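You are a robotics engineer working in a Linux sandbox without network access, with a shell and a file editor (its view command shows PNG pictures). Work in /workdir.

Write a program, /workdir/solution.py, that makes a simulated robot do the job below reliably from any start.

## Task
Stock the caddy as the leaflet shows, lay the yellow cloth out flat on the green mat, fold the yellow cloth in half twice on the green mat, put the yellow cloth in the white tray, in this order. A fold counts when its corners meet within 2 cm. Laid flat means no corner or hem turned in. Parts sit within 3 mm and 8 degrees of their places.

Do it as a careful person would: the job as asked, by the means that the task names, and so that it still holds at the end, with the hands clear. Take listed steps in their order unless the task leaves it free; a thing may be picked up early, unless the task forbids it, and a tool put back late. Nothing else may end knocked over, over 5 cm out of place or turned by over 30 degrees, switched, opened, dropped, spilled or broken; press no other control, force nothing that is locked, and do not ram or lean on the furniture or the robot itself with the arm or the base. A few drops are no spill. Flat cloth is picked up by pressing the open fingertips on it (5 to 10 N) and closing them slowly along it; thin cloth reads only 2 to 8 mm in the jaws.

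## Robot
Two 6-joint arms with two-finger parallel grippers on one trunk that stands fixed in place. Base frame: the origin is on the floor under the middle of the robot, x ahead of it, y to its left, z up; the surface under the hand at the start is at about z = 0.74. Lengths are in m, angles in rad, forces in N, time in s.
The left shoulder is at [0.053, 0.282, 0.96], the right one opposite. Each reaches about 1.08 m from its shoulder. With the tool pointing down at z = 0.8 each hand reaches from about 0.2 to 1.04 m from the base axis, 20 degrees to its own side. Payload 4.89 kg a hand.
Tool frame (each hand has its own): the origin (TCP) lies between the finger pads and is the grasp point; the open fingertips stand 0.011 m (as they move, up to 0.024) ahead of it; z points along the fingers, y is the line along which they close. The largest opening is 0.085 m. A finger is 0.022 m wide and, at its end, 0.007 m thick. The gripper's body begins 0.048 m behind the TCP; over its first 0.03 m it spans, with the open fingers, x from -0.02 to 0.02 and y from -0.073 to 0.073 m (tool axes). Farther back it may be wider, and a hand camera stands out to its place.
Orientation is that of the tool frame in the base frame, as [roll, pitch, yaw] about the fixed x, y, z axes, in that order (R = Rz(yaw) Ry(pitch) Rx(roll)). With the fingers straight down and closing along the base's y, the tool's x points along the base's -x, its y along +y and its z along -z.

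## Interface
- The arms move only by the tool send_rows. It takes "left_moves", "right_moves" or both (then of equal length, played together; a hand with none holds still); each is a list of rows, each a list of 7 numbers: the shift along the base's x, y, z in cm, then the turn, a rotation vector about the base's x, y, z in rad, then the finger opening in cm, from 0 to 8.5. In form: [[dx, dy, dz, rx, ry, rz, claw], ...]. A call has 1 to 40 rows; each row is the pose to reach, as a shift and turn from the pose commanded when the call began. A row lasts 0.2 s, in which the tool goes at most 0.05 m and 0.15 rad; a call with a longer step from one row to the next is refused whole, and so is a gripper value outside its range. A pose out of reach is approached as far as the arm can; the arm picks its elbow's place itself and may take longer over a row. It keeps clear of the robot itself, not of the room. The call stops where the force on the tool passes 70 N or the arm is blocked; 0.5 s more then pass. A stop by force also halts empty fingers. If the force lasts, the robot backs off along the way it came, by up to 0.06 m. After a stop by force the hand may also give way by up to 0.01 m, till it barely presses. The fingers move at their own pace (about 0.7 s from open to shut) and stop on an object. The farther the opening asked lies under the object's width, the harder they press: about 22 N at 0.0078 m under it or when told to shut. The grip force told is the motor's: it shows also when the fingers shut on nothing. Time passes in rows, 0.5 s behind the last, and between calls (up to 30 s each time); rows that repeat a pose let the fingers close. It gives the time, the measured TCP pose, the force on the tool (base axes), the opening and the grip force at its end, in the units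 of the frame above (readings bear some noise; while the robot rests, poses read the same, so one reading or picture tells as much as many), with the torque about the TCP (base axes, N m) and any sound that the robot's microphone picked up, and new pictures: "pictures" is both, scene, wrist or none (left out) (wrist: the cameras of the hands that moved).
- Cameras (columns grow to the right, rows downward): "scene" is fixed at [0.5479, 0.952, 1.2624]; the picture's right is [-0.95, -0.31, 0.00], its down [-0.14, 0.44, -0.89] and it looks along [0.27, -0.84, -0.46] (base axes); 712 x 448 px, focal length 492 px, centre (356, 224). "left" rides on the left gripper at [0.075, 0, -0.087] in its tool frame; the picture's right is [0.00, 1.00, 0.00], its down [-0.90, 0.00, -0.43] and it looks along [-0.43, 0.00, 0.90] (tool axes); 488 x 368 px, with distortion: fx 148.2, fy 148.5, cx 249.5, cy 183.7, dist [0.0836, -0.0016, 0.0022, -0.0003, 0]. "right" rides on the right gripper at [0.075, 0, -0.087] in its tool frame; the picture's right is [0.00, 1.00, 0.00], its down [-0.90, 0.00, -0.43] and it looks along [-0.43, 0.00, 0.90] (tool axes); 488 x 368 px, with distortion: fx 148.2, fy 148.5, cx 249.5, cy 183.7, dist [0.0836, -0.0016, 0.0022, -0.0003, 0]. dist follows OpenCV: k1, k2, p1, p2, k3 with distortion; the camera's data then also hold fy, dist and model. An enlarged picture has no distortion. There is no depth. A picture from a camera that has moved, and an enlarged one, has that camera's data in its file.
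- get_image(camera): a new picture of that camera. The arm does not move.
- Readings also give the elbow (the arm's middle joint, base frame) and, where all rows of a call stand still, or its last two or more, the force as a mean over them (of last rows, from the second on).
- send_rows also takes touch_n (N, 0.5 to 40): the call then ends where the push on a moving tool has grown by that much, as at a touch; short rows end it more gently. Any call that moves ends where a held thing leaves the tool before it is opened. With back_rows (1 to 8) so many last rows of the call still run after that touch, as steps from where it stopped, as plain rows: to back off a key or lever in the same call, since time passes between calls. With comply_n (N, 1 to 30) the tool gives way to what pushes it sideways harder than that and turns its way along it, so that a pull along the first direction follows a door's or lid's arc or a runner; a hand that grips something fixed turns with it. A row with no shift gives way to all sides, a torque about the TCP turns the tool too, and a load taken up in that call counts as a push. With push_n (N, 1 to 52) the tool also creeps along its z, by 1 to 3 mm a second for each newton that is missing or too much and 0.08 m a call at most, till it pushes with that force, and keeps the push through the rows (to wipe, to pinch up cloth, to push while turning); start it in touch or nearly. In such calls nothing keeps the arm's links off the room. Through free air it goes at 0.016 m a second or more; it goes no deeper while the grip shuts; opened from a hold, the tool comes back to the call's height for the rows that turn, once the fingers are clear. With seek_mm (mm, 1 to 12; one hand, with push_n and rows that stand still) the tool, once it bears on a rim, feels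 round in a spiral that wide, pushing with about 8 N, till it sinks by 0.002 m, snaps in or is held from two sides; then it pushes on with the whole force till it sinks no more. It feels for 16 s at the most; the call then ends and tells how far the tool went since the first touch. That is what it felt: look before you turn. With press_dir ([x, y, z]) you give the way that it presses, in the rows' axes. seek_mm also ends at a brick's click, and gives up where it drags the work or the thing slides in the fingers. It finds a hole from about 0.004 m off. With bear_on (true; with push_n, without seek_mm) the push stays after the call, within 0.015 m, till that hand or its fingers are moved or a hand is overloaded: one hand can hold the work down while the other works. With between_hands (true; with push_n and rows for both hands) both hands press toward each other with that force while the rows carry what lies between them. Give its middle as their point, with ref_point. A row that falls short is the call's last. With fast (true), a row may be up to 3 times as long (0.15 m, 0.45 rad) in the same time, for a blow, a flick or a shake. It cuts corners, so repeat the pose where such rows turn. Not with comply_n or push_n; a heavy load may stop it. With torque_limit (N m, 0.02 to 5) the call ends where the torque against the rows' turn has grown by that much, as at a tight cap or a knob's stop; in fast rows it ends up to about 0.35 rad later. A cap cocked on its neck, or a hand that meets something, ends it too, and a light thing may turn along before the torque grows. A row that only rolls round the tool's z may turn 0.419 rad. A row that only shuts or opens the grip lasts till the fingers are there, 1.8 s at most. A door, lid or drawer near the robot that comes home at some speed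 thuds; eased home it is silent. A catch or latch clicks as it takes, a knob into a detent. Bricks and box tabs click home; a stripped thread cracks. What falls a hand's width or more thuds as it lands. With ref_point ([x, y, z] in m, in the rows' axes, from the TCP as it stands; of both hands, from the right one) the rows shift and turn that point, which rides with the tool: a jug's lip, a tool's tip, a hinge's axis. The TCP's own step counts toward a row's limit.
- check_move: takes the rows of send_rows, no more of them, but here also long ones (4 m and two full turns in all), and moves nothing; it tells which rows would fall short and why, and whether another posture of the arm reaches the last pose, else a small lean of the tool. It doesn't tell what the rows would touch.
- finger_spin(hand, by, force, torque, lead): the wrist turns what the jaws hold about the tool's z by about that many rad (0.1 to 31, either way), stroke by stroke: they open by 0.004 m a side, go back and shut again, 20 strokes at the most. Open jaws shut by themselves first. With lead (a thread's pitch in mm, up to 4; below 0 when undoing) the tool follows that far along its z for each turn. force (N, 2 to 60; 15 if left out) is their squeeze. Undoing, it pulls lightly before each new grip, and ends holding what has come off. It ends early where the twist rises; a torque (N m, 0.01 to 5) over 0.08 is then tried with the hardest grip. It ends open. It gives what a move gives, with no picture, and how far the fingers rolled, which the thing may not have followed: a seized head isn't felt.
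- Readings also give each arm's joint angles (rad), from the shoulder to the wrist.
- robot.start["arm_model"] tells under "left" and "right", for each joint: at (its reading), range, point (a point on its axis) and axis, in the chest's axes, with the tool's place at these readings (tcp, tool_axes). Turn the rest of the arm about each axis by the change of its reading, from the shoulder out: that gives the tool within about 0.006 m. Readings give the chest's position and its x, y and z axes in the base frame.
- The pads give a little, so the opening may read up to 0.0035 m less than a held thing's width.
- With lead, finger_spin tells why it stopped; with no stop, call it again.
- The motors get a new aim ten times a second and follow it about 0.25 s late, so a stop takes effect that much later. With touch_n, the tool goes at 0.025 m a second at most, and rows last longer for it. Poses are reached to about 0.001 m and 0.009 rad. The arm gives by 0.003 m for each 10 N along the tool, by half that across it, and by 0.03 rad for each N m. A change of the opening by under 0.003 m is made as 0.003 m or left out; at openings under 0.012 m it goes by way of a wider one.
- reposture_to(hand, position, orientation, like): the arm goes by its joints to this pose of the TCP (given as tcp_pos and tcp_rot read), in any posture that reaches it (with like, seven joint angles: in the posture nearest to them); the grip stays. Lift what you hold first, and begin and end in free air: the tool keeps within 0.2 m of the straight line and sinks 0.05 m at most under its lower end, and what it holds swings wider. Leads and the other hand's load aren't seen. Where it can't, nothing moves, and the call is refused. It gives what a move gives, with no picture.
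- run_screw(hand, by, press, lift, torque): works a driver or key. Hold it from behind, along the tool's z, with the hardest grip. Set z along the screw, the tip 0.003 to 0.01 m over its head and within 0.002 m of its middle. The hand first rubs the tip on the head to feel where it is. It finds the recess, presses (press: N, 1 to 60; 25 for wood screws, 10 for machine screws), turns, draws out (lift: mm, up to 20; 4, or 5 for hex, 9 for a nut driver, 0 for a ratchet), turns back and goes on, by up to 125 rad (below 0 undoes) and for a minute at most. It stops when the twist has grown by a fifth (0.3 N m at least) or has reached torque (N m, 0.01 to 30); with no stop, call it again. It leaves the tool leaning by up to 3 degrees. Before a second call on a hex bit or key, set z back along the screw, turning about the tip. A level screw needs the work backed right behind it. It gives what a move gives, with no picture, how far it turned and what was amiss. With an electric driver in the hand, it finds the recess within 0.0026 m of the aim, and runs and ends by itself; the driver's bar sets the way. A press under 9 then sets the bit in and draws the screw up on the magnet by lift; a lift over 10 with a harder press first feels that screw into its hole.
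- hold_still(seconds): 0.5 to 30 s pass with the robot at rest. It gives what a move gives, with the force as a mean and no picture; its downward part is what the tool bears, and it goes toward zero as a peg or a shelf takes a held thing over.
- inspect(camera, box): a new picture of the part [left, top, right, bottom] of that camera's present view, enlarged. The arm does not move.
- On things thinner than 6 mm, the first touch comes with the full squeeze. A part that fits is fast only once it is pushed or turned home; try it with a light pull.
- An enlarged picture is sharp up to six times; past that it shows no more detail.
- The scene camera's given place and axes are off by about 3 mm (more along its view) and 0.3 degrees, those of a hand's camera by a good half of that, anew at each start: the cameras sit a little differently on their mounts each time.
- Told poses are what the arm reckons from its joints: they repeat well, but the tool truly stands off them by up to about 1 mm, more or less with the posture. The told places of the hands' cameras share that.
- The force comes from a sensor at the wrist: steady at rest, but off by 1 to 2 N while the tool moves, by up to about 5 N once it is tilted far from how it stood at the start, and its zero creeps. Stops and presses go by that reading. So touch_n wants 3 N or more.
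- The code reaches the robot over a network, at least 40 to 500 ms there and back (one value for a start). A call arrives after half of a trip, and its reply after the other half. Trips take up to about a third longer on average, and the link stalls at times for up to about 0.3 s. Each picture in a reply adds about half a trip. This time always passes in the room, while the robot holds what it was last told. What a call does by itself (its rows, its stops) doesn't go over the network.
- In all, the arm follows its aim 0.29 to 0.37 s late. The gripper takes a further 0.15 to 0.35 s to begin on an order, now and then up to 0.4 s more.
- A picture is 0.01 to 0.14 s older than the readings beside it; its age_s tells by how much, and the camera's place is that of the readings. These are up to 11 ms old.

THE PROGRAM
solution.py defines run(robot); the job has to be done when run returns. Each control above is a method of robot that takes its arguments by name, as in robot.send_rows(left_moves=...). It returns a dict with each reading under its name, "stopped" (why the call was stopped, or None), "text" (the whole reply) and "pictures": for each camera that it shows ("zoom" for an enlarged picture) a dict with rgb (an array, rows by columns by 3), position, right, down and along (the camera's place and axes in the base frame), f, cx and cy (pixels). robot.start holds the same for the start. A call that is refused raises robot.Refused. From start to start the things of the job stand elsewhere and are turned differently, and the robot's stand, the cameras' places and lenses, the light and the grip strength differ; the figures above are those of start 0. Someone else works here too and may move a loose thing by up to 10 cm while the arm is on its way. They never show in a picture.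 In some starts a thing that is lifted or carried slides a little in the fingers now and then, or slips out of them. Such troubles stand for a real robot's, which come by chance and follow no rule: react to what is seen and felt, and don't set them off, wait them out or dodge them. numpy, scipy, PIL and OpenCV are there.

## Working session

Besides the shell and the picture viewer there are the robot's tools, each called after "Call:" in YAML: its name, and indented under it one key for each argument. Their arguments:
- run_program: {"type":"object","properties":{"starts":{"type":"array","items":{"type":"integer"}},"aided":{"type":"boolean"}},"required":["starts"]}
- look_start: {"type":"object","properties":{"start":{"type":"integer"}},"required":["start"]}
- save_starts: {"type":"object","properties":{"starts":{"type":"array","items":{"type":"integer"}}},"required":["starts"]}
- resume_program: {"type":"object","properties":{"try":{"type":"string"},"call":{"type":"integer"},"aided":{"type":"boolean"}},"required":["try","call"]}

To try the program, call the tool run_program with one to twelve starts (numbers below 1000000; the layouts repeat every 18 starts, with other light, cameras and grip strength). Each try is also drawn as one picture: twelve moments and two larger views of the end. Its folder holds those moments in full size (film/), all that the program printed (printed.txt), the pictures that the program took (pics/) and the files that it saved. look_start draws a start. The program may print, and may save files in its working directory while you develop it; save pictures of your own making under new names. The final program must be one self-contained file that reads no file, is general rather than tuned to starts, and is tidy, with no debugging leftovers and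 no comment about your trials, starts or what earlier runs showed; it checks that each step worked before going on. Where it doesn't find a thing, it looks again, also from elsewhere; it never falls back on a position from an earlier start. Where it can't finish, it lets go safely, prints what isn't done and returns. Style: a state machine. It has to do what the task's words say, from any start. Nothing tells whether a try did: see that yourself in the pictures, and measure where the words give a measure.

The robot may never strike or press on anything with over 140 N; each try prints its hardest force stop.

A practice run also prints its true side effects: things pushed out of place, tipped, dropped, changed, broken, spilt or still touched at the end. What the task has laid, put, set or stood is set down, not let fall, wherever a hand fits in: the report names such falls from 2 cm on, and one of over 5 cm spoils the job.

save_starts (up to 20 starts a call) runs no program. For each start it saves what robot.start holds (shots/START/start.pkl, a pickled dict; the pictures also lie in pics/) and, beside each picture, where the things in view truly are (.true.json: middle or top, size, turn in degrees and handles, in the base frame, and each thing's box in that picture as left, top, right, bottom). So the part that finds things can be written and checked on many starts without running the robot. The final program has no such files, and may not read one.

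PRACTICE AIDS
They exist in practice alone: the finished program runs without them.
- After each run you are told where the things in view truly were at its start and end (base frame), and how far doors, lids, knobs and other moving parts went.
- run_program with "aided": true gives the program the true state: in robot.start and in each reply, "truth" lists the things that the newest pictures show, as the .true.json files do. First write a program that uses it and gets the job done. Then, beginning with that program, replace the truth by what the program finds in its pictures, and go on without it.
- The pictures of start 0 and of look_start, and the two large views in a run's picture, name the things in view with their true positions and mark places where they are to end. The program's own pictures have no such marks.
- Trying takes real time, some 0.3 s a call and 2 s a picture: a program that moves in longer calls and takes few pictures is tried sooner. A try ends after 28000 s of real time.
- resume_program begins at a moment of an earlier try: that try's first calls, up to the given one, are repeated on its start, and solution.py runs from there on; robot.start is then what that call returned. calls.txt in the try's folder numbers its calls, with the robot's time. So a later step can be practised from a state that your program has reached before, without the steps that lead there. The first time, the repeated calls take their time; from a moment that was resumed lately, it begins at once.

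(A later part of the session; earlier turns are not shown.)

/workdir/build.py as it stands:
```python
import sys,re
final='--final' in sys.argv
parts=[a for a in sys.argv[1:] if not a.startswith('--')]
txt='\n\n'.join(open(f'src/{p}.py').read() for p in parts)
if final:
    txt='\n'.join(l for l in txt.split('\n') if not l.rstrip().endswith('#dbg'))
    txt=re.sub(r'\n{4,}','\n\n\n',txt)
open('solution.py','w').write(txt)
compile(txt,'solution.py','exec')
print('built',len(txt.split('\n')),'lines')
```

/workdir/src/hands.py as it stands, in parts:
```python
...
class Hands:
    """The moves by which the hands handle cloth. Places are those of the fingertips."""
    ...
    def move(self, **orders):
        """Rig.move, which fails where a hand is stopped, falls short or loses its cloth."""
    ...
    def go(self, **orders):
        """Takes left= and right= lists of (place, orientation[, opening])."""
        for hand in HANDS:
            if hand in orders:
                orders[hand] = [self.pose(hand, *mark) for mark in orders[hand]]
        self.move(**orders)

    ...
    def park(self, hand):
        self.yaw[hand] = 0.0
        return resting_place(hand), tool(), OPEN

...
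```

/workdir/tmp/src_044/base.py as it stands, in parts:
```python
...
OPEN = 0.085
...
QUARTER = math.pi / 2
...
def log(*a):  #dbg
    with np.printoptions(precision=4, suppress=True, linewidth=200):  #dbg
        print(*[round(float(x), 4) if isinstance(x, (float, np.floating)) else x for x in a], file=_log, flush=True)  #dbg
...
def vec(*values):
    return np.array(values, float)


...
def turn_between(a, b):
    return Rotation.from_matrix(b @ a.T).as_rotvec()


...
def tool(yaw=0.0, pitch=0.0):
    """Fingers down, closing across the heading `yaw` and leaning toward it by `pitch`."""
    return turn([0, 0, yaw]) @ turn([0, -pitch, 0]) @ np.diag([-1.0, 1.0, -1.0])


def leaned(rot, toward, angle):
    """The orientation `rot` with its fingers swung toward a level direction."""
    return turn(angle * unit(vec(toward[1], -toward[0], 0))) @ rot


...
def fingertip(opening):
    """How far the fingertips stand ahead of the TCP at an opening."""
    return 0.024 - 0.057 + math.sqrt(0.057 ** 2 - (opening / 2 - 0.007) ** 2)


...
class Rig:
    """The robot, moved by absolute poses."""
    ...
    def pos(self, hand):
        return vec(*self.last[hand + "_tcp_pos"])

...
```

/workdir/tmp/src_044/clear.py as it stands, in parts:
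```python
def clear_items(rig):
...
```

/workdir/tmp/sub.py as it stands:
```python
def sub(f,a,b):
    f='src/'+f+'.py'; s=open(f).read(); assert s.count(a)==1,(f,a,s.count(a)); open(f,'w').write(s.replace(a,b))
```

```bash
cd /workdir && cat > src/exp28.py <<'E'


def run(robot):
    rig = Rig(robot); hands = Hands(rig); edge = 0.645
    hands.go(left=[hands.park('left')])
    def check(hand, poses):
        rows = [[*map(float, 100 * (p - rig.pos(hand))), *map(float, turn_between(rig.rot(hand), r)), 6.5] for p, r in poses]
        return robot.check_move(**{hand + '_moves': rows})['text'].replace('\n', ' ')
    def grip(y, lean=1.45):
        rot = leaned(tool(QUARTER), (1, 0), lean)
        def pose(gap, z, opening=0.065):
            return vec(edge - 0.005 - gap, y, z) + rot[:, 1] * np.sign(rot[2, 1]) * opening / 2 - rot[:, 2] * fingertip(opening), rot
        return [hands.pose('left', vec(edge - 0.09, max(y, -0.02), 0.87), tool(0, 0.35))[:2], hands.pose('left', vec(edge - 0.06, y, 0.82), leaned(tool(QUARTER), (1, 0), 0.7))[:2], pose(0.05, 0.75), pose(0.045, 0.693), pose(0, 0.693), pose(0, 0.77, 0)]
    for lean in (0, 0.6):
        for yaw in (-2.1, -1.0, 0, 1.0, 2.1):
            hands.go(right=[(vec(edge + 0.26, 0.0, 0.9), leaned(tool(yaw), (0, 1), lean), 0)])
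            out = []
            for y in (0.0, -0.03, -0.06, -0.09, -0.12, -0.15):
                t = check('left', grip(y)); out.append('ok' if 'short' not in t or 'No row' in t else 'X'); log(lean, yaw, y, t[:300])
            print(lean, yaw, out)
        hands.go(right=[(vec(edge + 0.26, 0.0, 0.9), tool(0), 0)])
E
python3 build.py base colour sight hands exp28
```

```text
built 708 lines
```

Call:
run_program:
  starts: [1]

```text
start 1: the program ran to its end; ended at 40 s after 73 calls; force stops 0; side effects: none; picture: runs/045_start1/film.png
truly, at the start (base frame, m): air blower middle [0.829, 0.534, 0.802], turned 78.0 degrees; acetone dropper middle [0.76, 0.582, 0.785], turned 126.0 degrees; alcohol dropper middle [0.748, 0.435, 0.785], turned -114.0 degrees; swab tube middle [0.816, 0.217, 0.787], turned 15.0 degrees; inspection loupe middle [0.782, 0.289, 0.763], turned -80.0 degrees; lens tissue pack middle [0.706, 0.213, 0.771], turned -151.0 degrees; finger cot tub middle [0.784, 0.362, 0.765], turned 28.0 degrees; lens brush middle [0.805, 0.416, 0.786], turned -81.0 degrees; yellow cloth middle [0.774, -0.375, 0.757], its own corners [[0.737, -0.29, 0.75], [0.803, -0.334, 0.741], [0.824, -0.336, 0.752], [0.682, -0.425, 0.741]], 24% lying open; white tray top [1.061, -0.327, 0.744], turned -83.0 degrees
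truly, at the end (base frame, m): air blower middle [0.829, 0.534, 0.802], turned 78.0 degrees; acetone dropper middle [0.76, 0.582, 0.785], turned 126.0 degrees; alcohol dropper middle [0.748, 0.435, 0.785], turned -114.0 degrees; swab tube middle [0.816, 0.217, 0.787], turned 15.0 degrees; inspection loupe middle [0.782, 0.289, 0.763], turned -80.0 degrees; lens tissue pack middle [0.706, 0.213, 0.771], turned -151.0 degrees; finger cot tub middle [0.784, 0.362, 0.765], turned 28.0 degrees; lens brush middle [0.805, 0.416, 0.786], turned -81.0 degrees; yellow cloth middle [0.774, -0.375, 0.757], its own corners [[0.737, -0.29, 0.75], [0.803, -0.334, 0.741], [0.824, -0.336, 0.752], [0.682, -0.425, 0.741]], 24% lying open; green mat top [0.87, -0.02, 0.742], turned -90.0 degrees; white tray top [1.061, -0.327, 0.744], turned -83.0 degrees; cleaning caddy middle [0.94, 0.34, 0.754], turned -90.0 degrees; white tray middle [1.061, -0.327, 0.752], turned -83.0 degrees
0 -2.1 ['ok', 'ok', 'X', 'X', 'X', 'X']
0 -1.0 ['ok', 'ok', 'X', 'X', 'X', 'X']
0 0 ['ok', 'ok', 'X', 'X', 'X', 'X']
0 1.0 ['ok', 'ok', 'X', 'X', 'X', 'X']
0 2.1 ['ok', 'ok', 'X', 'X', 'X', 'X']
0.6 -2.1 ['ok', 'ok', 'X', 'X', 'X', 'X']
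0.6 -1.0 ['ok', 'ok', 'ok', 'ok', 'X', 'X']
0.6 0 ['ok', 'ok', 'ok', 'ok', 'X', 'X']
0.6 1.0 ['ok', 'ok', 'ok', 'ok', 'X', 'X']
0.6 2.1 ['ok', 'ok', 'ok', 'ok', 'X', 'X']
```

```bash
cd /workdir && grep -v "^  #" runs/045_start1/log.txt | cut -c1-330 | sed -n '3p,4p,33p,34p,41p,42p,47p,59p'
```

```text
sed: -e expression #1, char 3: extra characters after command
```

```bash
cd /workdir && grep -v "^  #" runs/045_start1/log.txt | cut -c1-330 | sed -n '3p;4p;33p;34p;41p;42p;47p;59p'
```

```text
0 -2.1 -0.06 left hand would fall short: row 2, 3 (row 2: the arm would meet the other arm; short by 0.013 m and 0.279 rad; another posture of the arm reaches the last pose)
0 -2.1 -0.09 left hand would fall short: row 2, 3, 4, 5, 6 (row 2: the arm would meet the other arm; short by 0.034 m and 0.593 rad; another posture of the arm reaches the last pose)
0.6 -2.1 -0.06 left hand would fall short: row 2, 3, 4, 5, 6 (row 2: the arm would meet the other arm; short by 0.017 m and 0.401 rad; another posture of the arm reaches the last pose)
0.6 -2.1 -0.09 left hand would fall short: row 2, 3, 4, 5, 6 (row 2: the arm would meet the other arm; short by 0.038 m and 0.681 rad; another posture of the arm reaches the last pose)
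0.6 -1.0 -0.12 left hand would fall short: row 2 (row 2: the arm would meet the other arm; short by 0.016 m and 0.227 rad; another posture of the arm reaches the last pose)
0.6 -1.0 -0.15 left hand would fall short: row 2, 3 (row 2: the arm would meet the other arm; short by 0.048 m and 0.541 rad; another posture of the arm reaches the last pose)
0.6 0 -0.12 left hand would fall short: row 2 (row 2: the arm would meet the other arm; short by 0.015 m and 0.209 rad; another posture of the arm reaches the last pose)
0.6 2.1 -0.12 left hand would fall short: row 2 (row 2: the arm would meet the other arm; short by 0.017 m and 0.227 rad; another posture of the arm reaches the last pose)
```

```bash
cd /workdir && python3 - <<'E'
import sys; sys.path.insert(0,'tmp')
from sub import sub
sub('cloth','< -0.11):','< -0.085):')
sub('main','PATIENCE = 4  #dbg','PATIENCE = 1  #dbg')
sub('exp24','''    rig.move(left=[(vec(0.7, 0.2, 1.05), tool(), OPEN)])
''','''    clear_items(rig)
''')
E
python3 build.py base colour sight hands cloth main clear exp24
```

```text
built 1158 lines
```

Call:
run_program:
  starts: [12,13,14,15,16,17,2,3,10,5,7,9]
  aided: true

```text
start 12: the program ran to its end; ended at 454 s after 205 calls; force stops 0; side effects: none; picture: runs/046_start12/film.png
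truly, at the start (base frame, m): air blower middle [0.679, 0.272, 0.802], turned 70.0 degrees; acetone dropper middle [0.778, 0.231, 0.785], turned -68.0 degrees; alcohol dropper middle [0.637, 0.196, 0.785], turned -85.0 degrees; swab tube middle [0.749, 0.386, 0.787], turned 45.0 degrees; inspection loupe middle [0.746, 0.445, 0.763], turned -90.0 degrees; lens tissue pack middle [0.773, 0.527, 0.771], turned -158.0 degrees; finger cot tub middle [0.688, 0.181, 0.765], turned 7.0 degrees; lens brush middle [0.686, 0.385, 0.786], turned -54.0 degrees; yellow cloth middle [0.72, -0.392, 0.758], its own corners [[0.67, -0.303, 0.747], [0.749, -0.299, 0.741], [0.777, -0.355, 0.747], [0.67, -0.495, 0.741]], 28% lying open; green mat top [0.82, -0.02, 0.742], turned -90.0 degrees; white tray top [0.992, -0.363, 0.744], turned -79.0 degrees
truly, at the end (base frame, m): air blower middle [0.649, 0.7, 0.802], turned 154.0 degrees; acetone dropper middle [0.74, 0.7, 0.785], turned -97.0 degrees; alcohol dropper middle [0.829, 0.7, 0.785], turned -71.0 degrees; swab tube middle [0.749, 0.386, 0.787], turned 45.0 degrees; inspection loupe middle [0.746, 0.445, 0.763], turned -90.0 degrees; lens tissue pack middle [0.773, 0.527, 0.771], turned -158.0 degrees; finger cot tub middle [0.648, 0.802, 0.765], turned -80.0 degrees; lens brush middle [0.686, 0.385, 0.786], turned -54.0 degrees; yellow cloth middle [0.993, -0.36, 0.749], its own corners [[0.922, -0.294, 0.749], [0.915, -0.291, 0.748], [0.914, -0.293, 0.746], [0.922, -0.302, 0.75]], 25% lying open; green mat top [0.82, -0.02, 0.742], turned -90.0 degrees; white tray top [0.992, -0.363, 0.744], turned -79.0 degrees; cleaning caddy middle [0.89, 0.34, 0.754], turned -90.0 degrees
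truly, parts that move: brown mailer right inner wall turns from 90 (shut) to 0 (open) degrees: -0 at the start, -0 to -0 on the way, -0 at the end; brown mailer right wall top turns from 90 (shut) to 0 (open) degrees: -0 at the start, -0 to -0 on the way, -0 at the end; brown mailer right outer wall turns from 90 (shut) to 0 (open) degrees: -0 at the start, -0 to -0 on the way, -0 at the end; brown mailer right back ear turns from 90 (shut) to 0 (open) degrees: 0 at the start, 0 to 0 on the way, 0 at the end
True

start 13: the program ran to its end; ended at 516 s after 284 calls; force stops 0; side effects: none; picture: runs/046_start13/film.png
truly, at the start (base frame, m): air blower middle [0.806, 0.394, 0.802], turned -130.0 degrees; acetone dropper middle [0.722, 0.611, 0.785], turned -41.0 degrees; alcohol dropper middle [0.688, 0.271, 0.785], turned -43.0 degrees; swab tube middle [0.787, 0.563, 0.787], turned -155.0 degrees; inspection loupe middle [0.791, 0.263, 0.763], turned -55.0 degrees; lens tissue pack middle [0.879, 0.571, 0.771], turned 177.0 degrees; finger cot tub middle [0.716, 0.395, 0.765], turned -154.0 degrees; lens brush middle [0.817, 0.481, 0.786], turned -117.0 degrees; yellow cloth middle [0.781, -0.27, 0.76], its own corners [[0.754, -0.182, 0.741], [0.827, -0.222, 0.742], [0.833, -0.233, 0.752], [0.67, -0.313, 0.741]], 24% lying open; green mat top [0.87, 0.03, 0.742], turned -90.0 degrees; white tray top [1.002, -0.316, 0.744], turned -107.0 degrees
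truly, at the end (base frame, m): air blower middle [0.806, 0.394, 0.802], turned -130.0 degrees; acetone dropper middle [0.722, 0.611, 0.785], turned -41.0 degrees; alcohol dropper middle [0.698, 0.751, 0.785], turned -73.0 degrees; swab tube middle [0.787, 0.563, 0.787], turned -155.0 degrees; inspection loupe middle [0.789, 0.75, 0.763], turned 30.0 degrees; lens tissue pack middle [0.879, 0.571, 0.771], turned 177.0 degrees; finger cot tub middle [0.716, 0.395, 0.765], turned -154.0 degrees; lens brush middle [0.817, 0.481, 0.786], turned -117.0 degrees; yellow cloth middle [0.843, -0.033, 0.75], its own corners [[0.758, -0.09, 0.758], [0.664, 0.032, 0.748], [0.795, 0.024, 0.743], [1.021, -0.076, 0.79]], 42% lying open; green mat top [0.87, 0.03, 0.742], turned -90.0 degrees; white tray top [1.002, -0.316, 0.744], turned -107.0 degrees
truly, parts that move: brown mailer right inner wall turns from 90 (shut) to 0 (open) degrees: -0 at the start, -0 to -0 on the way, -0 at the end; brown mailer right wall top turns from 90 (shut) to 0 (open) degrees: -0 at the start, -0 to -0 on the way, -0 at the end; brown mailer right outer wall turns from 90 (shut) to 0 (open) degrees: -0 at the start, -0 to -0 on the way, -0 at the end; brown mailer right back ear turns from 90 (shut) to 0 (open) degrees: 0 at the start, 0 to 0 on the way, 0 at the end
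third_corner: the third corner doesn't trail open
third_corner: the third corner doesn't trail open
False

start 14: the program ran to its end; ended at 406 s after 240 calls; force stops 0; side effects: none; picture: runs/046_start14/film.png
truly, at the start (base frame, m): air blower middle [0.647, 0.483, 0.802], turned -121.0 degrees; acetone dropper middle [0.803, 0.476, 0.785], turned 111.0 degrees; alcohol dropper middle [0.703, 0.154, 0.785], turned 174.0 degrees; swab tube middle [0.786, 0.225, 0.787], turned -109.0 degrees; inspection loupe middle [0.64, 0.284, 0.763], turned -9.0 degrees; lens tissue pack middle [0.684, 0.221, 0.771], turned 13.0 degrees; finger cot tub middle [0.731, 0.372, 0.765], turned -57.0 degrees; lens brush middle [0.642, 0.35, 0.786], turned -96.0 degrees; yellow cloth middle [0.713, -0.432, 0.759], its own corners [[0.677, -0.341, 0.752], [0.752, -0.339, 0.741], [0.762, -0.392, 0.765], [0.614, -0.478, 0.741]], 28% lying open; green mat top [0.82, -0.07, 0.742], turned -90.0 degrees; white tray top [0.988, -0.386, 0.744], turned -69.0 degrees; white tray middle [0.988, -0.386, 0.752], turned -69.0 degrees
truly, at the end (base frame, m): air blower middle [0.647, 0.483, 0.802], turned -121.0 degrees; acetone dropper middle [0.803, 0.476, 0.785], turned 111.0 degrees; alcohol dropper middle [0.742, 0.65, 0.785], turned -116.0 degrees; swab tube middle [0.651, 0.651, 0.787], turned -122.0 degrees; inspection loupe middle [0.64, 0.284, 0.763], turned -9.0 degrees; lens tissue pack middle [0.829, 0.65, 0.771], turned 69.0 degrees; finger cot tub middle [0.731, 0.372, 0.765], turned -57.0 degrees; lens brush middle [0.642, 0.35, 0.786], turned -96.0 degrees; yellow cloth middle [0.985, -0.388, 0.748], its own corners [[0.895, -0.332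, 0.745], [0.897, -0.331, 0.746], [0.906, -0.331, 0.748], [0.907, -0.34, 0.75]], 26% lying open; green mat top [0.82, -0.07, 0.742], turned -90.0 degrees; white tray top [0.988, -0.386, 0.744], turned -69.0 degrees; cleaning caddy middle [0.89, 0.29, 0.754], turned -90.0 degrees
truly, parts that move: brown mailer right inner wall turns from 90 (shut) to 0 (open) degrees: -0 at the start, -0 to -0 on the way, -0 at the end; brown mailer right wall top turns from 90 (shut) to 0 (open) degrees: -0 at the start, -0 to -0 on the way, -0 at the end; brown mailer right front ear turns from 90 (shut) to 0 (open) degrees: -0 at the start, -0 to -0 on the way, -0 at the end; brown mailer right outer wall turns from 90 (shut) to 0 (open) degrees: -0 at the start, -0 to -0 on the way, -0 at the end; brown mailer right back ear turns from 90 (shut) to 0 (open) degrees: 0 at the start, 0 to 0 on the way, 0 at the end
True

start 15: the program ran to its end; ended at 628 s after 424 calls; force stops 0; side effects: none; picture: runs/046_start15/film.png
truly, at the start (base frame, m): air blower middle [0.759, 0.368, 0.802], turned 1.0 degrees; acetone dropper middle [0.714, 0.24, 0.785], turned -163.0 degrees; alcohol dropper middle [0.642, 0.5, 0.785], turned -103.0 degrees; swab tube middle [0.651, 0.339, 0.787], turned 159.0 degrees; inspection loupe middle [0.78, 0.459, 0.763], turned -40.0 degrees; lens tissue pack middle [0.708, 0.457, 0.771], turned -65.0 degrees; finger cot tub middle [0.777, 0.255, 0.765], turned -57.0 degrees; lens brush middle [0.633, 0.414, 0.786], turned -116.0 degrees; yellow cloth middle [0.731, -0.31, 0.759], its own corners [[0.7, -0.223, 0.749], [0.776, -0.261, 0.741], [0.789, -0.271, 0.763], [0.63, -0.357, 0.741]], 27% lying open; green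 mat top [0.82, -0.02, 0.742], turned -90.0 degrees; white tray top [0.974, -0.36, 0.744], turned -95.0 degrees; cleaning caddy middle [0.89, 0.34, 0.754], turned -90.0 degrees; white tray middle [0.974, -0.36, 0.752], turned -95.0 degrees
truly, at the end (base frame, m): air blower middle [0.759, 0.368, 0.802], turned 1.0 degrees; acetone dropper middle [0.651, 0.7, 0.785], turned -163.0 degrees; alcohol dropper middle [0.642, 0.5, 0.785], turned -103.0 degrees; swab tube middle [0.651, 0.339, 0.787], turned 159.0 degrees; inspection loupe middle [0.78, 0.459, 0.763], turned -40.0 degrees; lens tissue pack middle [0.708, 0.457, 0.771], turned -65.0 degrees; finger cot tub middle [0.738, 0.699, 0.765], turned 15.0 degrees; lens brush middle [0.633, 0.414, 0.786], turned -116.0 degrees; yellow cloth middle [0.721, 0.0, 0.744], its own corners [[0.564, 0.053, 0.738], [0.86, 0.068, 0.745], [0.877, 0.069, 0.746], [0.59, 0.077, 0.743]], 53% lying open; green mat top [0.82, -0.02, 0.742], turned -90.0 degrees; white tray top [0.974, -0.36, 0.744], turned -95.0 degrees; cleaning caddy middle [0.89, 0.34, 0.754], turned -90.0 degrees
truly, parts that move: brown mailer right inner wall turns from 90 (shut) to 0 (open) degrees: -0 at the start, -0 to -0 on the way, -0 at the end; brown mailer right back ear turns from 90 (shut) to 0 (open) degrees: 0 at the start, 0 to 0 on the way, 0 at the end; brown mailer right lid wing turns from 90 (shut) to 0 (open) degrees: 0 at the start, 0 to 0 on the way, 0 at the end
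check_folds: the cloth doesn't lie as it should
fold_twice: the cloth doesn't lie as it should
False

start 16: the program ran to its end; ended at 468 s after 259 calls; force stops 0; side effects: none; picture: runs/046_start16/film.png
truly, at the start (base frame, m): air blower middle [0.794, 0.257, 0.802], turned -64.0 degrees; acetone dropper middle [0.699, 0.428, 0.785], turned -167.0 degrees; alcohol dropper middle [0.662, 0.134, 0.785], turned -87.0 degrees; swab tube middle [0.783, 0.162, 0.787], turned 123.0 degrees; inspection loupe middle [0.707, 0.202, 0.763], turned -107.0 degrees; lens tissue pack middle [0.778, 0.399, 0.771], turned -89.0 degrees; finger cot tub middle [0.715, 0.139, 0.765], turned -90.0 degrees; lens brush middle [0.727, 0.345, 0.786], turned -80.0 degrees; yellow cloth middle [0.775, -0.428, 0.759], its own corners [[0.732, -0.338, 0.746], [0.802, -0.37, 0.741], [0.82, -0.393, 0.755], [0.683, -0.495, 0.744]], 27% lying open; green mat top [0.87, -0.07, 0.742], turned -90.0 degrees; white tray top [0.998, -0.416, 0.744], turned -94.0 degrees
truly, at the end (base frame, m): air blower middle [0.794, 0.257, 0.802], turned -64.0 degrees; acetone dropper middle [0.699, 0.428, 0.785], turned -167.0 degrees; alcohol dropper middle [0.79, 0.65, 0.785], turned -99.0 degrees; swab tube middle [0.701, 0.65, 0.787], turned 95.0 degrees; inspection loupe middle [0.7, 0.751, 0.763], turned -152.0 degrees; lens tissue pack middle [0.778, 0.399, 0.771], turned -89.0 degrees; finger cot tub middle [0.879, 0.648, 0.765], turned -5.0 degrees; lens brush middle [0.727, 0.345, 0.786], turned -80.0 degrees; yellow cloth middle [0.849, -0.108, 0.75], its own corners [[0.818, -0.026, 0.743], [0.675, -0.034, 0.744], [0.761, -0.123, 0.761], [1.032, -0.178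, 0.779]], 41% lying open; green mat top [0.87, -0.07, 0.742], turned -90.0 degrees; white tray top [0.998, -0.416, 0.744], turned -94.0 degrees
truly, parts that move: brown mailer right inner wall turns from 90 (shut) to 0 (open) degrees: -0 at the start, -0 to -0 on the way, -0 at the end; brown mailer right wall top turns from 90 (shut) to 0 (open) degrees: -0 at the start, -0 to -0 on the way, -0 at the end; brown mailer right front ear turns from 90 (shut) to 0 (open) degrees: -0 at the start, -0 to -0 on the way, -0 at the end; brown mailer right outer wall turns from 90 (shut) to 0 (open) degrees: -0 at the start, -0 to -0 on the way, -0 at the end; brown mailer right back ear turns from 90 (shut) to 0 (open) degrees: 0 at the start, 0 to 0 on the way, 0 at the end
third_corner: the left hand fell short
third_corner: the left hand fell short
False

start 17: the program ran to its end; ended at 152 s after 61 calls; force stops 0; side effects: none; picture: runs/046_start17/film.png
truly, at the start (base frame, m): air blower middle [0.676, 0.33, 0.802], turned -2.0 degrees; acetone dropper middle [0.728, 0.593, 0.785], turned 71.0 degrees; alcohol dropper middle [0.741, 0.317, 0.785], turned -140.0 degrees; swab tube middle [0.792, 0.563, 0.787], turned 125.0 degrees; inspection loupe middle [0.762, 0.238, 0.763], turned 16.0 degrees; lens tissue pack middle [0.768, 0.439, 0.771], turned 40.0 degrees; finger cot tub middle [0.659, 0.476, 0.765], turned -86.0 degrees; lens brush middle [0.698, 0.403, 0.786], turned -71.0 degrees; yellow cloth middle [0.727, -0.405, 0.759], its own corners [[0.695, -0.316, 0.745], [0.756, -0.347, 0.741], [0.781, -0.371, 0.757], [0.64, -0.485, 0.741]], 26% lying open; green mat top [0.82, -0.02, 0.742], turned -90.0 degrees;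 white tray top [0.947, -0.345, 0.744], turned -77.0 degrees; cleaning caddy middle [0.89, 0.34, 0.754], turned -90.0 degrees
truly, at the end (base frame, m): air blower middle [0.676, 0.33, 0.802], turned -2.0 degrees; acetone dropper middle [0.728, 0.593, 0.785], turned 71.0 degrees; alcohol dropper middle [0.741, 0.317, 0.785], turned -140.0 degrees; swab tube middle [0.792, 0.563, 0.787], turned 125.0 degrees; inspection loupe middle [0.65, 0.7, 0.763], turned 87.0 degrees; lens tissue pack middle [0.768, 0.439, 0.771], turned 40.0 degrees; finger cot tub middle [0.659, 0.476, 0.765], turned -86.0 degrees; lens brush middle [0.698, 0.403, 0.786], turned -71.0 degrees; yellow cloth middle [0.883, -0.086, 0.757], its own corners [[0.747, -0.039, 0.743], [0.85, 0.044, 0.743], [0.887, -0.055, 0.743], [0.812, -0.143, 0.745]], 31% lying open; green mat top [0.82, -0.02, 0.742], turned -90.0 degrees; white tray top [0.947, -0.345, 0.744], turned -77.0 degrees; cleaning caddy middle [0.89, 0.34, 0.754], turned -90.0 degrees
truly, parts that move: brown mailer right inner wall turns from 90 (shut) to 0 (open) degrees: -0 at the start, -0 to -0 on the way, -0 at the end; brown mailer right wall top turns from 90 (shut) to 0 (open) degrees: -0 at the start, -0 to -0 on the way, -0 at the end; brown mailer right front ear turns from 90 (shut) to 0 (open) degrees: -0 at the start, -0 to -0 on the way, -0 at the end; brown mailer right outer wall turns from 90 (shut) to 0 (open) degrees: -0 at the start, -0 to -0 on the way, -0 at the end
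first_corner: the cloth hangs bunched
first_corner: the cloth hangs bunched
False

start 2: the program ran to its end; ended at 600 s after 320 calls; force stops 0; side effects: none; picture: runs/046_start2/film.png
truly, at the start (base frame, m): air blower middle [0.675, 0.298, 0.802], turned 11.0 degrees; acetone dropper middle [0.912, 0.545, 0.785], turned -122.0 degrees; alcohol dropper middle [0.726, 0.484, 0.785], turned 168.0 degrees; swab tube middle [0.782, 0.422, 0.787], turned -135.0 degrees; inspection loupe middle [0.601, 0.021, 0.763], turned 76.0 degrees; lens tissue pack middle [0.716, 0.566, 0.771], turned 134.0 degrees; finger cot tub middle [0.784, 0.277, 0.765], turned -65.0 degrees; lens brush middle [0.658, 0.426, 0.786], turned -96.0 degrees; yellow cloth middle [0.73, -0.333, 0.757], its own corners [[0.696, -0.244, 0.741], [0.782, -0.28, 0.742], [0.783, -0.289, 0.746], [0.622, -0.39, 0.741]], 26% lying open; green mat top [0.82, -0.02, 0.742], turned -90.0 degrees; white tray top [1.053, -0.322, 0.744], turned -55.0 degrees; cleaning caddy middle [0.89, 0.34, 0.754], turned -90.0 degrees
truly, at the end (base frame, m): air blower middle [0.675, 0.298, 0.802], turned 11.0 degrees; acetone dropper middle [0.912, 0.545, 0.785], turned -122.0 degrees; alcohol dropper middle [0.726, 0.484, 0.785], turned 168.0 degrees; swab tube middle [0.782, 0.422, 0.787], turned -135.0 degrees; inspection loupe middle [0.74, 0.701, 0.763], turned 8.0 degrees; lens tissue pack middle [0.716, 0.566, 0.771], turned 134.0 degrees; finger cot tub middle [0.649, 0.701, 0.765], turned -39.0 degrees; lens brush middle [0.658, 0.426, 0.786], turned -96.0 degrees; yellow cloth middle [0.785, -0.078, 0.749], its own corners [[0.974, -0.141, 0.778], [0.757, -0.028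, 0.743], [0.617, 0.021, 0.741], [0.761, 0.017, 0.744]], 38% lying open; green mat top [0.82, -0.02, 0.742], turned -90.0 degrees; white tray top [1.053, -0.322, 0.744], turned -55.0 degrees; cleaning caddy middle [0.89, 0.34, 0.754], turned -90.0 degrees
truly, parts that move: brown mailer right inner wall turns from 90 (shut) to 0 (open) degrees: -0 at the start, -0 to -0 on the way, -0 at the end; brown mailer right wall top turns from 90 (shut) to 0 (open) degrees: -0 at the start, -0 to -0 on the way, -0 at the end; brown mailer right outer wall turns from 90 (shut) to 0 (open) degrees: -0 at the start, -0 to -0 on the way, -0 at the end; brown mailer right back ear turns from 90 (shut) to 0 (open) degrees: 0 at the start, 0 to 0 on the way, 0 at the end
fold_twice: the fold's end doesn't overhang as it should
third_corner: the third corner doesn't trail open
False

start 3: the program ran to its end; ended at 590 s after 338 calls; force stops 0; side effects: none; picture: runs/046_start3/film.png
truly, at the start (base frame, m): air blower middle [0.745, 0.204, 0.802], turned 85.0 degrees; acetone dropper middle [0.623, 0.156, 0.785], turned 19.0 degrees; alcohol dropper middle [0.877, 0.483, 0.785], turned -155.0 degrees; swab tube middle [0.637, 0.403, 0.787], turned 43.0 degrees; inspection loupe middle [0.798, 0.128, 0.764], turned 34.0 degrees; lens tissue pack middle [0.653, 0.484, 0.771], turned -76.0 degrees; finger cot tub middle [0.77, 0.273, 0.765], turned 15.0 degrees; lens brush middle [0.636, 0.274, 0.786], turned -95.0 degrees; yellow cloth middle [0.739, -0.445, 0.758], its own corners [[0.695, -0.36, 0.744], [0.763, -0.383, 0.742], [0.787, -0.411, 0.759], [0.634, -0.516, 0.741]], 30% lying open; green mat top [0.82, -0.07, 0.742], turned -90.0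 degrees; white tray top [1.005, -0.379, 0.744], turned -88.0 degrees
truly, at the end (base frame, m): air blower middle [0.65, 0.65, 0.802], turned -1.0 degrees; acetone dropper middle [0.74, 0.65, 0.785], turned 104.0 degrees; alcohol dropper middle [0.877, 0.483, 0.785], turned -155.0 degrees; swab tube middle [0.637, 0.403, 0.787], turned 43.0 degrees; inspection loupe middle [0.83, 0.65, 0.763], turned 118.0 degrees; lens tissue pack middle [0.653, 0.484, 0.771], turned -76.0 degrees; finger cot tub middle [0.77, 0.273, 0.765], turned 15.0 degrees; lens brush middle [0.636, 0.274, 0.786], turned -95.0 degrees; yellow cloth middle [1.001, -0.377, 0.749], its own corners [[0.932, -0.303, 0.746], [0.935, -0.301, 0.747], [0.934, -0.305, 0.749], [0.93, -0.309, 0.745]], 25% lying open; green mat top [0.82, -0.07, 0.742], turned -90.0 degrees; white tray top [1.003, -0.382, 0.744], turned -90.0 degrees; cleaning caddy middle [0.89, 0.29, 0.754], turned -90.0 degrees
truly, parts that move: brown mailer right inner wall turns from 90 (shut) to 0 (open) degrees: -0 at the start, -0 to -0 on the way, -0 at the end; brown mailer right wall top turns from 90 (shut) to 0 (open) degrees: -0 at the start, -0 to -0 on the way, -0 at the end; brown mailer right outer wall turns from 90 (shut) to 0 (open) degrees: -0 at the start, -0 to -0 on the way, -0 at the end; brown mailer right back ear turns from 90 (shut) to 0 (open) degrees: 0 at the start, 0 to 0 on the way, 0 at the end
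third_corner: the third corner doesn't trail open
True

start 10: the program ran to its end; ended at 287 s after 150 calls; force stops 0; side effects: none; picture: runs/046_start10/film.png
truly, at the start (base frame, m): air blower middle [0.734, 0.259, 0.802], turned 102.0 degrees; acetone dropper middle [0.725, 0.153, 0.785], turned 93.0 degrees; alcohol dropper middle [0.834, 0.199, 0.785], turned -170.0 degrees; swab tube middle [0.687, 0.407, 0.787], turned 177.0 degrees; inspection loupe middle [0.82, 0.273, 0.763], turned -50.0 degrees; lens tissue pack middle [0.787, 0.384, 0.771], turned 70.0 degrees; finger cot tub middle [0.778, 0.156, 0.765], turned -6.0 degrees; lens brush middle [0.678, 0.325, 0.786], turned -95.0 degrees; yellow cloth middle [0.754, -0.436, 0.761], its own corners [[0.717, -0.351, 0.748], [0.794, -0.381, 0.741], [0.807, -0.393, 0.754], [0.671, -0.487, 0.741]], 24% lying open; green mat top [0.87, -0.07, 0.742], turned -90.0 degrees; white tray top [0.981, -0.402, 0.744], turned -92.0 degrees; white tray middle [0.981, -0.402, 0.752], turned -92.0 degrees
truly, at the end (base frame, m): air blower middle [0.734, 0.259, 0.802], turned 102.0 degrees; acetone dropper middle [0.7, 0.651, 0.785], turned 80.0 degrees; alcohol dropper middle [0.79, 0.65, 0.785], turned 118.0 degrees; swab tube middle [0.687, 0.407, 0.787], turned 177.0 degrees; inspection loupe middle [0.82, 0.273, 0.763], turned -50.0 degrees; lens tissue pack middle [0.787, 0.384, 0.771], turned 70.0 degrees; finger cot tub middle [0.883, 0.65, 0.765], turned 75.0 degrees; lens brush middle [0.678, 0.325, 0.786], turned -95.0 degrees; yellow cloth middle [0.857, -0.101, 0.75], its own corners [[0.757, -0.138, 0.748], [1.035, -0.207, 0.755], [0.845, -0.004, 0.747],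 [0.691, -0.018, 0.743]], 45% lying open; green mat top [0.87, -0.07, 0.742], turned -90.0 degrees; white tray top [0.981, -0.402, 0.744], turned -92.0 degrees
truly, parts that move: brown mailer right inner wall turns from 90 (shut) to 0 (open) degrees: -0 at the start, -0 to -0 on the way, -0 at the end; brown mailer right wall top turns from 90 (shut) to 0 (open) degrees: -0 at the start, -0 to -0 on the way, -0 at the end; brown mailer right outer wall turns from 90 (shut) to 0 (open) degrees: -0 at the start, -0 to -0 on the way, -0 at the end; brown mailer right back ear turns from 90 (shut) to 0 (open) degrees: 0 at the start, 0 to 0 on the way, 0 at the end
first_corner: the cloth hangs bunched
third_corner: the left hand fell short
False

start 5: the program ran to its end; ended at 557 s after 348 calls; force stops 0; side effects: none; picture: runs/046_start5/film.png
truly, at the start (base frame, m): air blower middle [0.781, 0.209, 0.802], turned -16.0 degrees; acetone dropper middle [0.707, 0.46, 0.785], turned -130.0 degrees; alcohol dropper middle [0.695, 0.191, 0.785], turned 140.0 degrees; swab tube middle [0.823, 0.289, 0.787], turned 0.0 degrees; inspection loupe middle [0.771, 0.308, 0.763], turned -100.0 degrees; lens tissue pack middle [0.785, 0.409, 0.771], turned 47.0 degrees; finger cot tub middle [0.786, 0.14, 0.765], turned -67.0 degrees; lens brush middle [0.689, 0.284, 0.786], turned -109.0 degrees; yellow cloth middle [0.771, -0.395, 0.758], its own corners [[0.725, -0.301, 0.741], [0.796, -0.323, 0.744], [0.807, -0.346, 0.767], [0.696, -0.52, 0.741]], 31% lying open; green mat top [0.87, -0.07, 0.742], turned -90.0 degrees; white tray top [1.092, -0.367, 0.744], turned -68.0 degrees
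truly, at the end (base frame, m): air blower middle [0.7, 0.65, 0.802], turned -73.0 degrees; acetone dropper middle [0.707, 0.46, 0.785], turned -130.0 degrees; alcohol dropper middle [0.79, 0.65, 0.785], turned -163.0 degrees; swab tube middle [0.823, 0.289, 0.787], turned 0.0 degrees; inspection loupe middle [0.771, 0.308, 0.763], turned -100.0 degrees; lens tissue pack middle [0.785, 0.409, 0.771], turned 47.0 degrees; finger cot tub middle [0.88, 0.651, 0.765], turned 17.0 degrees; lens brush middle [0.689, 0.284, 0.786], turned -109.0 degrees; yellow cloth middle [1.052, -0.379, 0.749], its own corners [[0.979, -0.307, 0.749], [0.983, -0.308, 0.75], [0.982, -0.313, 0.754], [0.977, -0.314, 0.745]], 25% lying open; green mat top [0.87, -0.07, 0.742], turned -90.0 degrees; white tray top [1.047, -0.385, 0.744], turned -71.0 degrees
truly, parts that move: brown mailer right inner wall turns from 90 (shut) to 0 (open) degrees: -0 at the start, -0 to -0 on the way, -0 at the end; brown mailer right wall top turns from 90 (shut) to 0 (open) degrees: -0 at the start, -0 to -0 on the way, -0 at the end; brown mailer right front ear turns from 90 (shut) to 0 (open) degrees: -0 at the start, -0 to -0 on the way, -0 at the end; brown mailer right outer wall turns from 90 (shut) to 0 (open) degrees: -0 at the start, -0 to -0 on the way, -0 at the end; brown mailer right back ear turns from 90 (shut) to 0 (open) degrees: 0 at the start, 0 to 0 on the way, 0 at the end
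third_corner: the left hand fell short
True

start 7: the program ran to its end; ended at 409 s after 234 calls; force stops 0; side effects: none; picture: runs/046_start7/film.png
truly, at the start (base frame, m): air blower middle [0.815, 0.31, 0.802], turned -40.0 degrees; acetone dropper middle [0.798, 0.562, 0.785], turned 101.0 degrees; alcohol dropper middle [0.81, 0.221, 0.785], turned -75.0 degrees; swab tube middle [0.708, 0.237, 0.787], turned 93.0 degrees; inspection loupe middle [0.735, 0.331, 0.763], turned 83.0 degrees; lens tissue pack middle [0.808, 0.402, 0.771], turned 130.0 degrees; finger cot tub middle [0.704, 0.493, 0.765], turned 166.0 degrees; lens brush middle [0.803, 0.462, 0.786], turned -96.0 degrees; yellow cloth middle [0.773, -0.378, 0.759], its own corners [[0.745, -0.283, 0.741], [0.819, -0.326, 0.743], [0.809, -0.346, 0.771], [0.672, -0.433, 0.741]], 25% lying open; green mat top [0.87, -0.02, 0.742], turned -90.0 degrees; white tray top [1.007, -0.346, 0.744], turned -83.0 degrees; cleaning caddy middle [0.94, 0.34, 0.754], turned -90.0 degrees
truly, at the end (base frame, m): air blower middle [0.815, 0.31, 0.802], turned -40.0 degrees; acetone dropper middle [0.798, 0.562, 0.785], turned 101.0 degrees; alcohol dropper middle [0.789, 0.7, 0.785], turned -161.0 degrees; swab tube middle [0.699, 0.698, 0.787], turned 64.0 degrees; inspection loupe middle [0.735, 0.331, 0.763], turned 83.0 degrees; lens tissue pack middle [0.808, 0.402, 0.771], turned 130.0 degrees; finger cot tub middle [0.704, 0.493, 0.765], turned 166.0 degrees; lens brush middle [0.803, 0.462, 0.786], turned -96.0 degrees; yellow cloth middle [1.019, -0.338, 0.749], its own corners [[0.96, -0.255, 0.745], [0.961, -0.254, 0.746], [0.968, -0.252, 0.748], [0.969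, -0.263, 0.756]], 26% lying open; green mat top [0.87, -0.02, 0.742], turned -90.0 degrees; white tray top [1.007, -0.346, 0.744], turned -83.0 degrees
truly, parts that move: brown mailer right inner wall turns from 90 (shut) to 0 (open) degrees: -0 at the start, -0 to -0 on the way, -0 at the end; brown mailer right wall top turns from 90 (shut) to 0 (open) degrees: -0 at the start, -0 to -0 on the way, -0 at the end; brown mailer right outer wall turns from 90 (shut) to 0 (open) degrees: -0 at the start, -0 to -0 on the way, -0 at the end; brown mailer right back ear turns from 90 (shut) to 0 (open) degrees: 0 at the start, 0 to 0 on the way, 0 at the end
True

start 9: the program ran to its end; ended at 408 s after 237 calls; force stops 0; side effects: none; picture: runs/046_start9/film.png
truly, at the start (base frame, m): air blower middle [0.709, 0.272, 0.802], turned 57.0 degrees; acetone dropper middle [0.805, 0.45, 0.785], turned -109.0 degrees; alcohol dropper middle [0.752, 0.354, 0.785], turned 64.0 degrees; swab tube middle [0.7, 0.594, 0.787], turned 168.0 degrees; inspection loupe middle [0.832, 0.269, 0.763], turned 149.0 degrees; lens tissue pack middle [0.827, 0.598, 0.771], turned 101.0 degrees; finger cot tub middle [0.727, 0.415, 0.765], turned 109.0 degrees; lens brush middle [0.819, 0.521, 0.786], turned -87.0 degrees; yellow cloth middle [0.787, -0.271, 0.758], its own corners [[0.751, -0.176, 0.741], [0.821, -0.203, 0.743], [0.835, -0.226, 0.755], [0.692, -0.365, 0.741]], 26% lying open; green mat top [0.87, 0.03, 0.742], turned -90.0 degrees; white tray top [1.056, -0.307, 0.744], turned -88.0 degrees
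truly, at the end (base frame, m): air blower middle [0.7, 0.751, 0.802], turned 13.0 degrees; acetone dropper middle [0.805, 0.45, 0.785], turned -109.0 degrees; alcohol dropper middle [0.752, 0.354, 0.785], turned 64.0 degrees; swab tube middle [0.7, 0.594, 0.787], turned 168.0 degrees; inspection loupe middle [0.795, 0.747, 0.763], turned -169.0 degrees; lens tissue pack middle [0.827, 0.598, 0.771], turned 101.0 degrees; finger cot tub middle [0.727, 0.415, 0.765], turned 109.0 degrees; lens brush middle [0.819, 0.521, 0.786], turned -87.0 degrees; yellow cloth middle [1.024, -0.316, 0.749], its own corners [[0.95, -0.24, 0.745], [0.952, -0.242, 0.747], [0.957, -0.24, 0.748], [0.963, -0.26, 0.751]], 26% lying open; green mat top [0.87, 0.03, 0.742], turned -90.0 degrees; white tray top [1.018, -0.312, 0.744], turned -90.0 degrees
truly, parts that move: brown mailer right inner wall turns from 90 (shut) to 0 (open) degrees: -0 at the start, -0 to -0 on the way, -0 at the end; brown mailer right lid wing turns from 90 (shut) to 0 (open) degrees: 0 at the start, 0 to 0 on the way, 0 at the end
True
```

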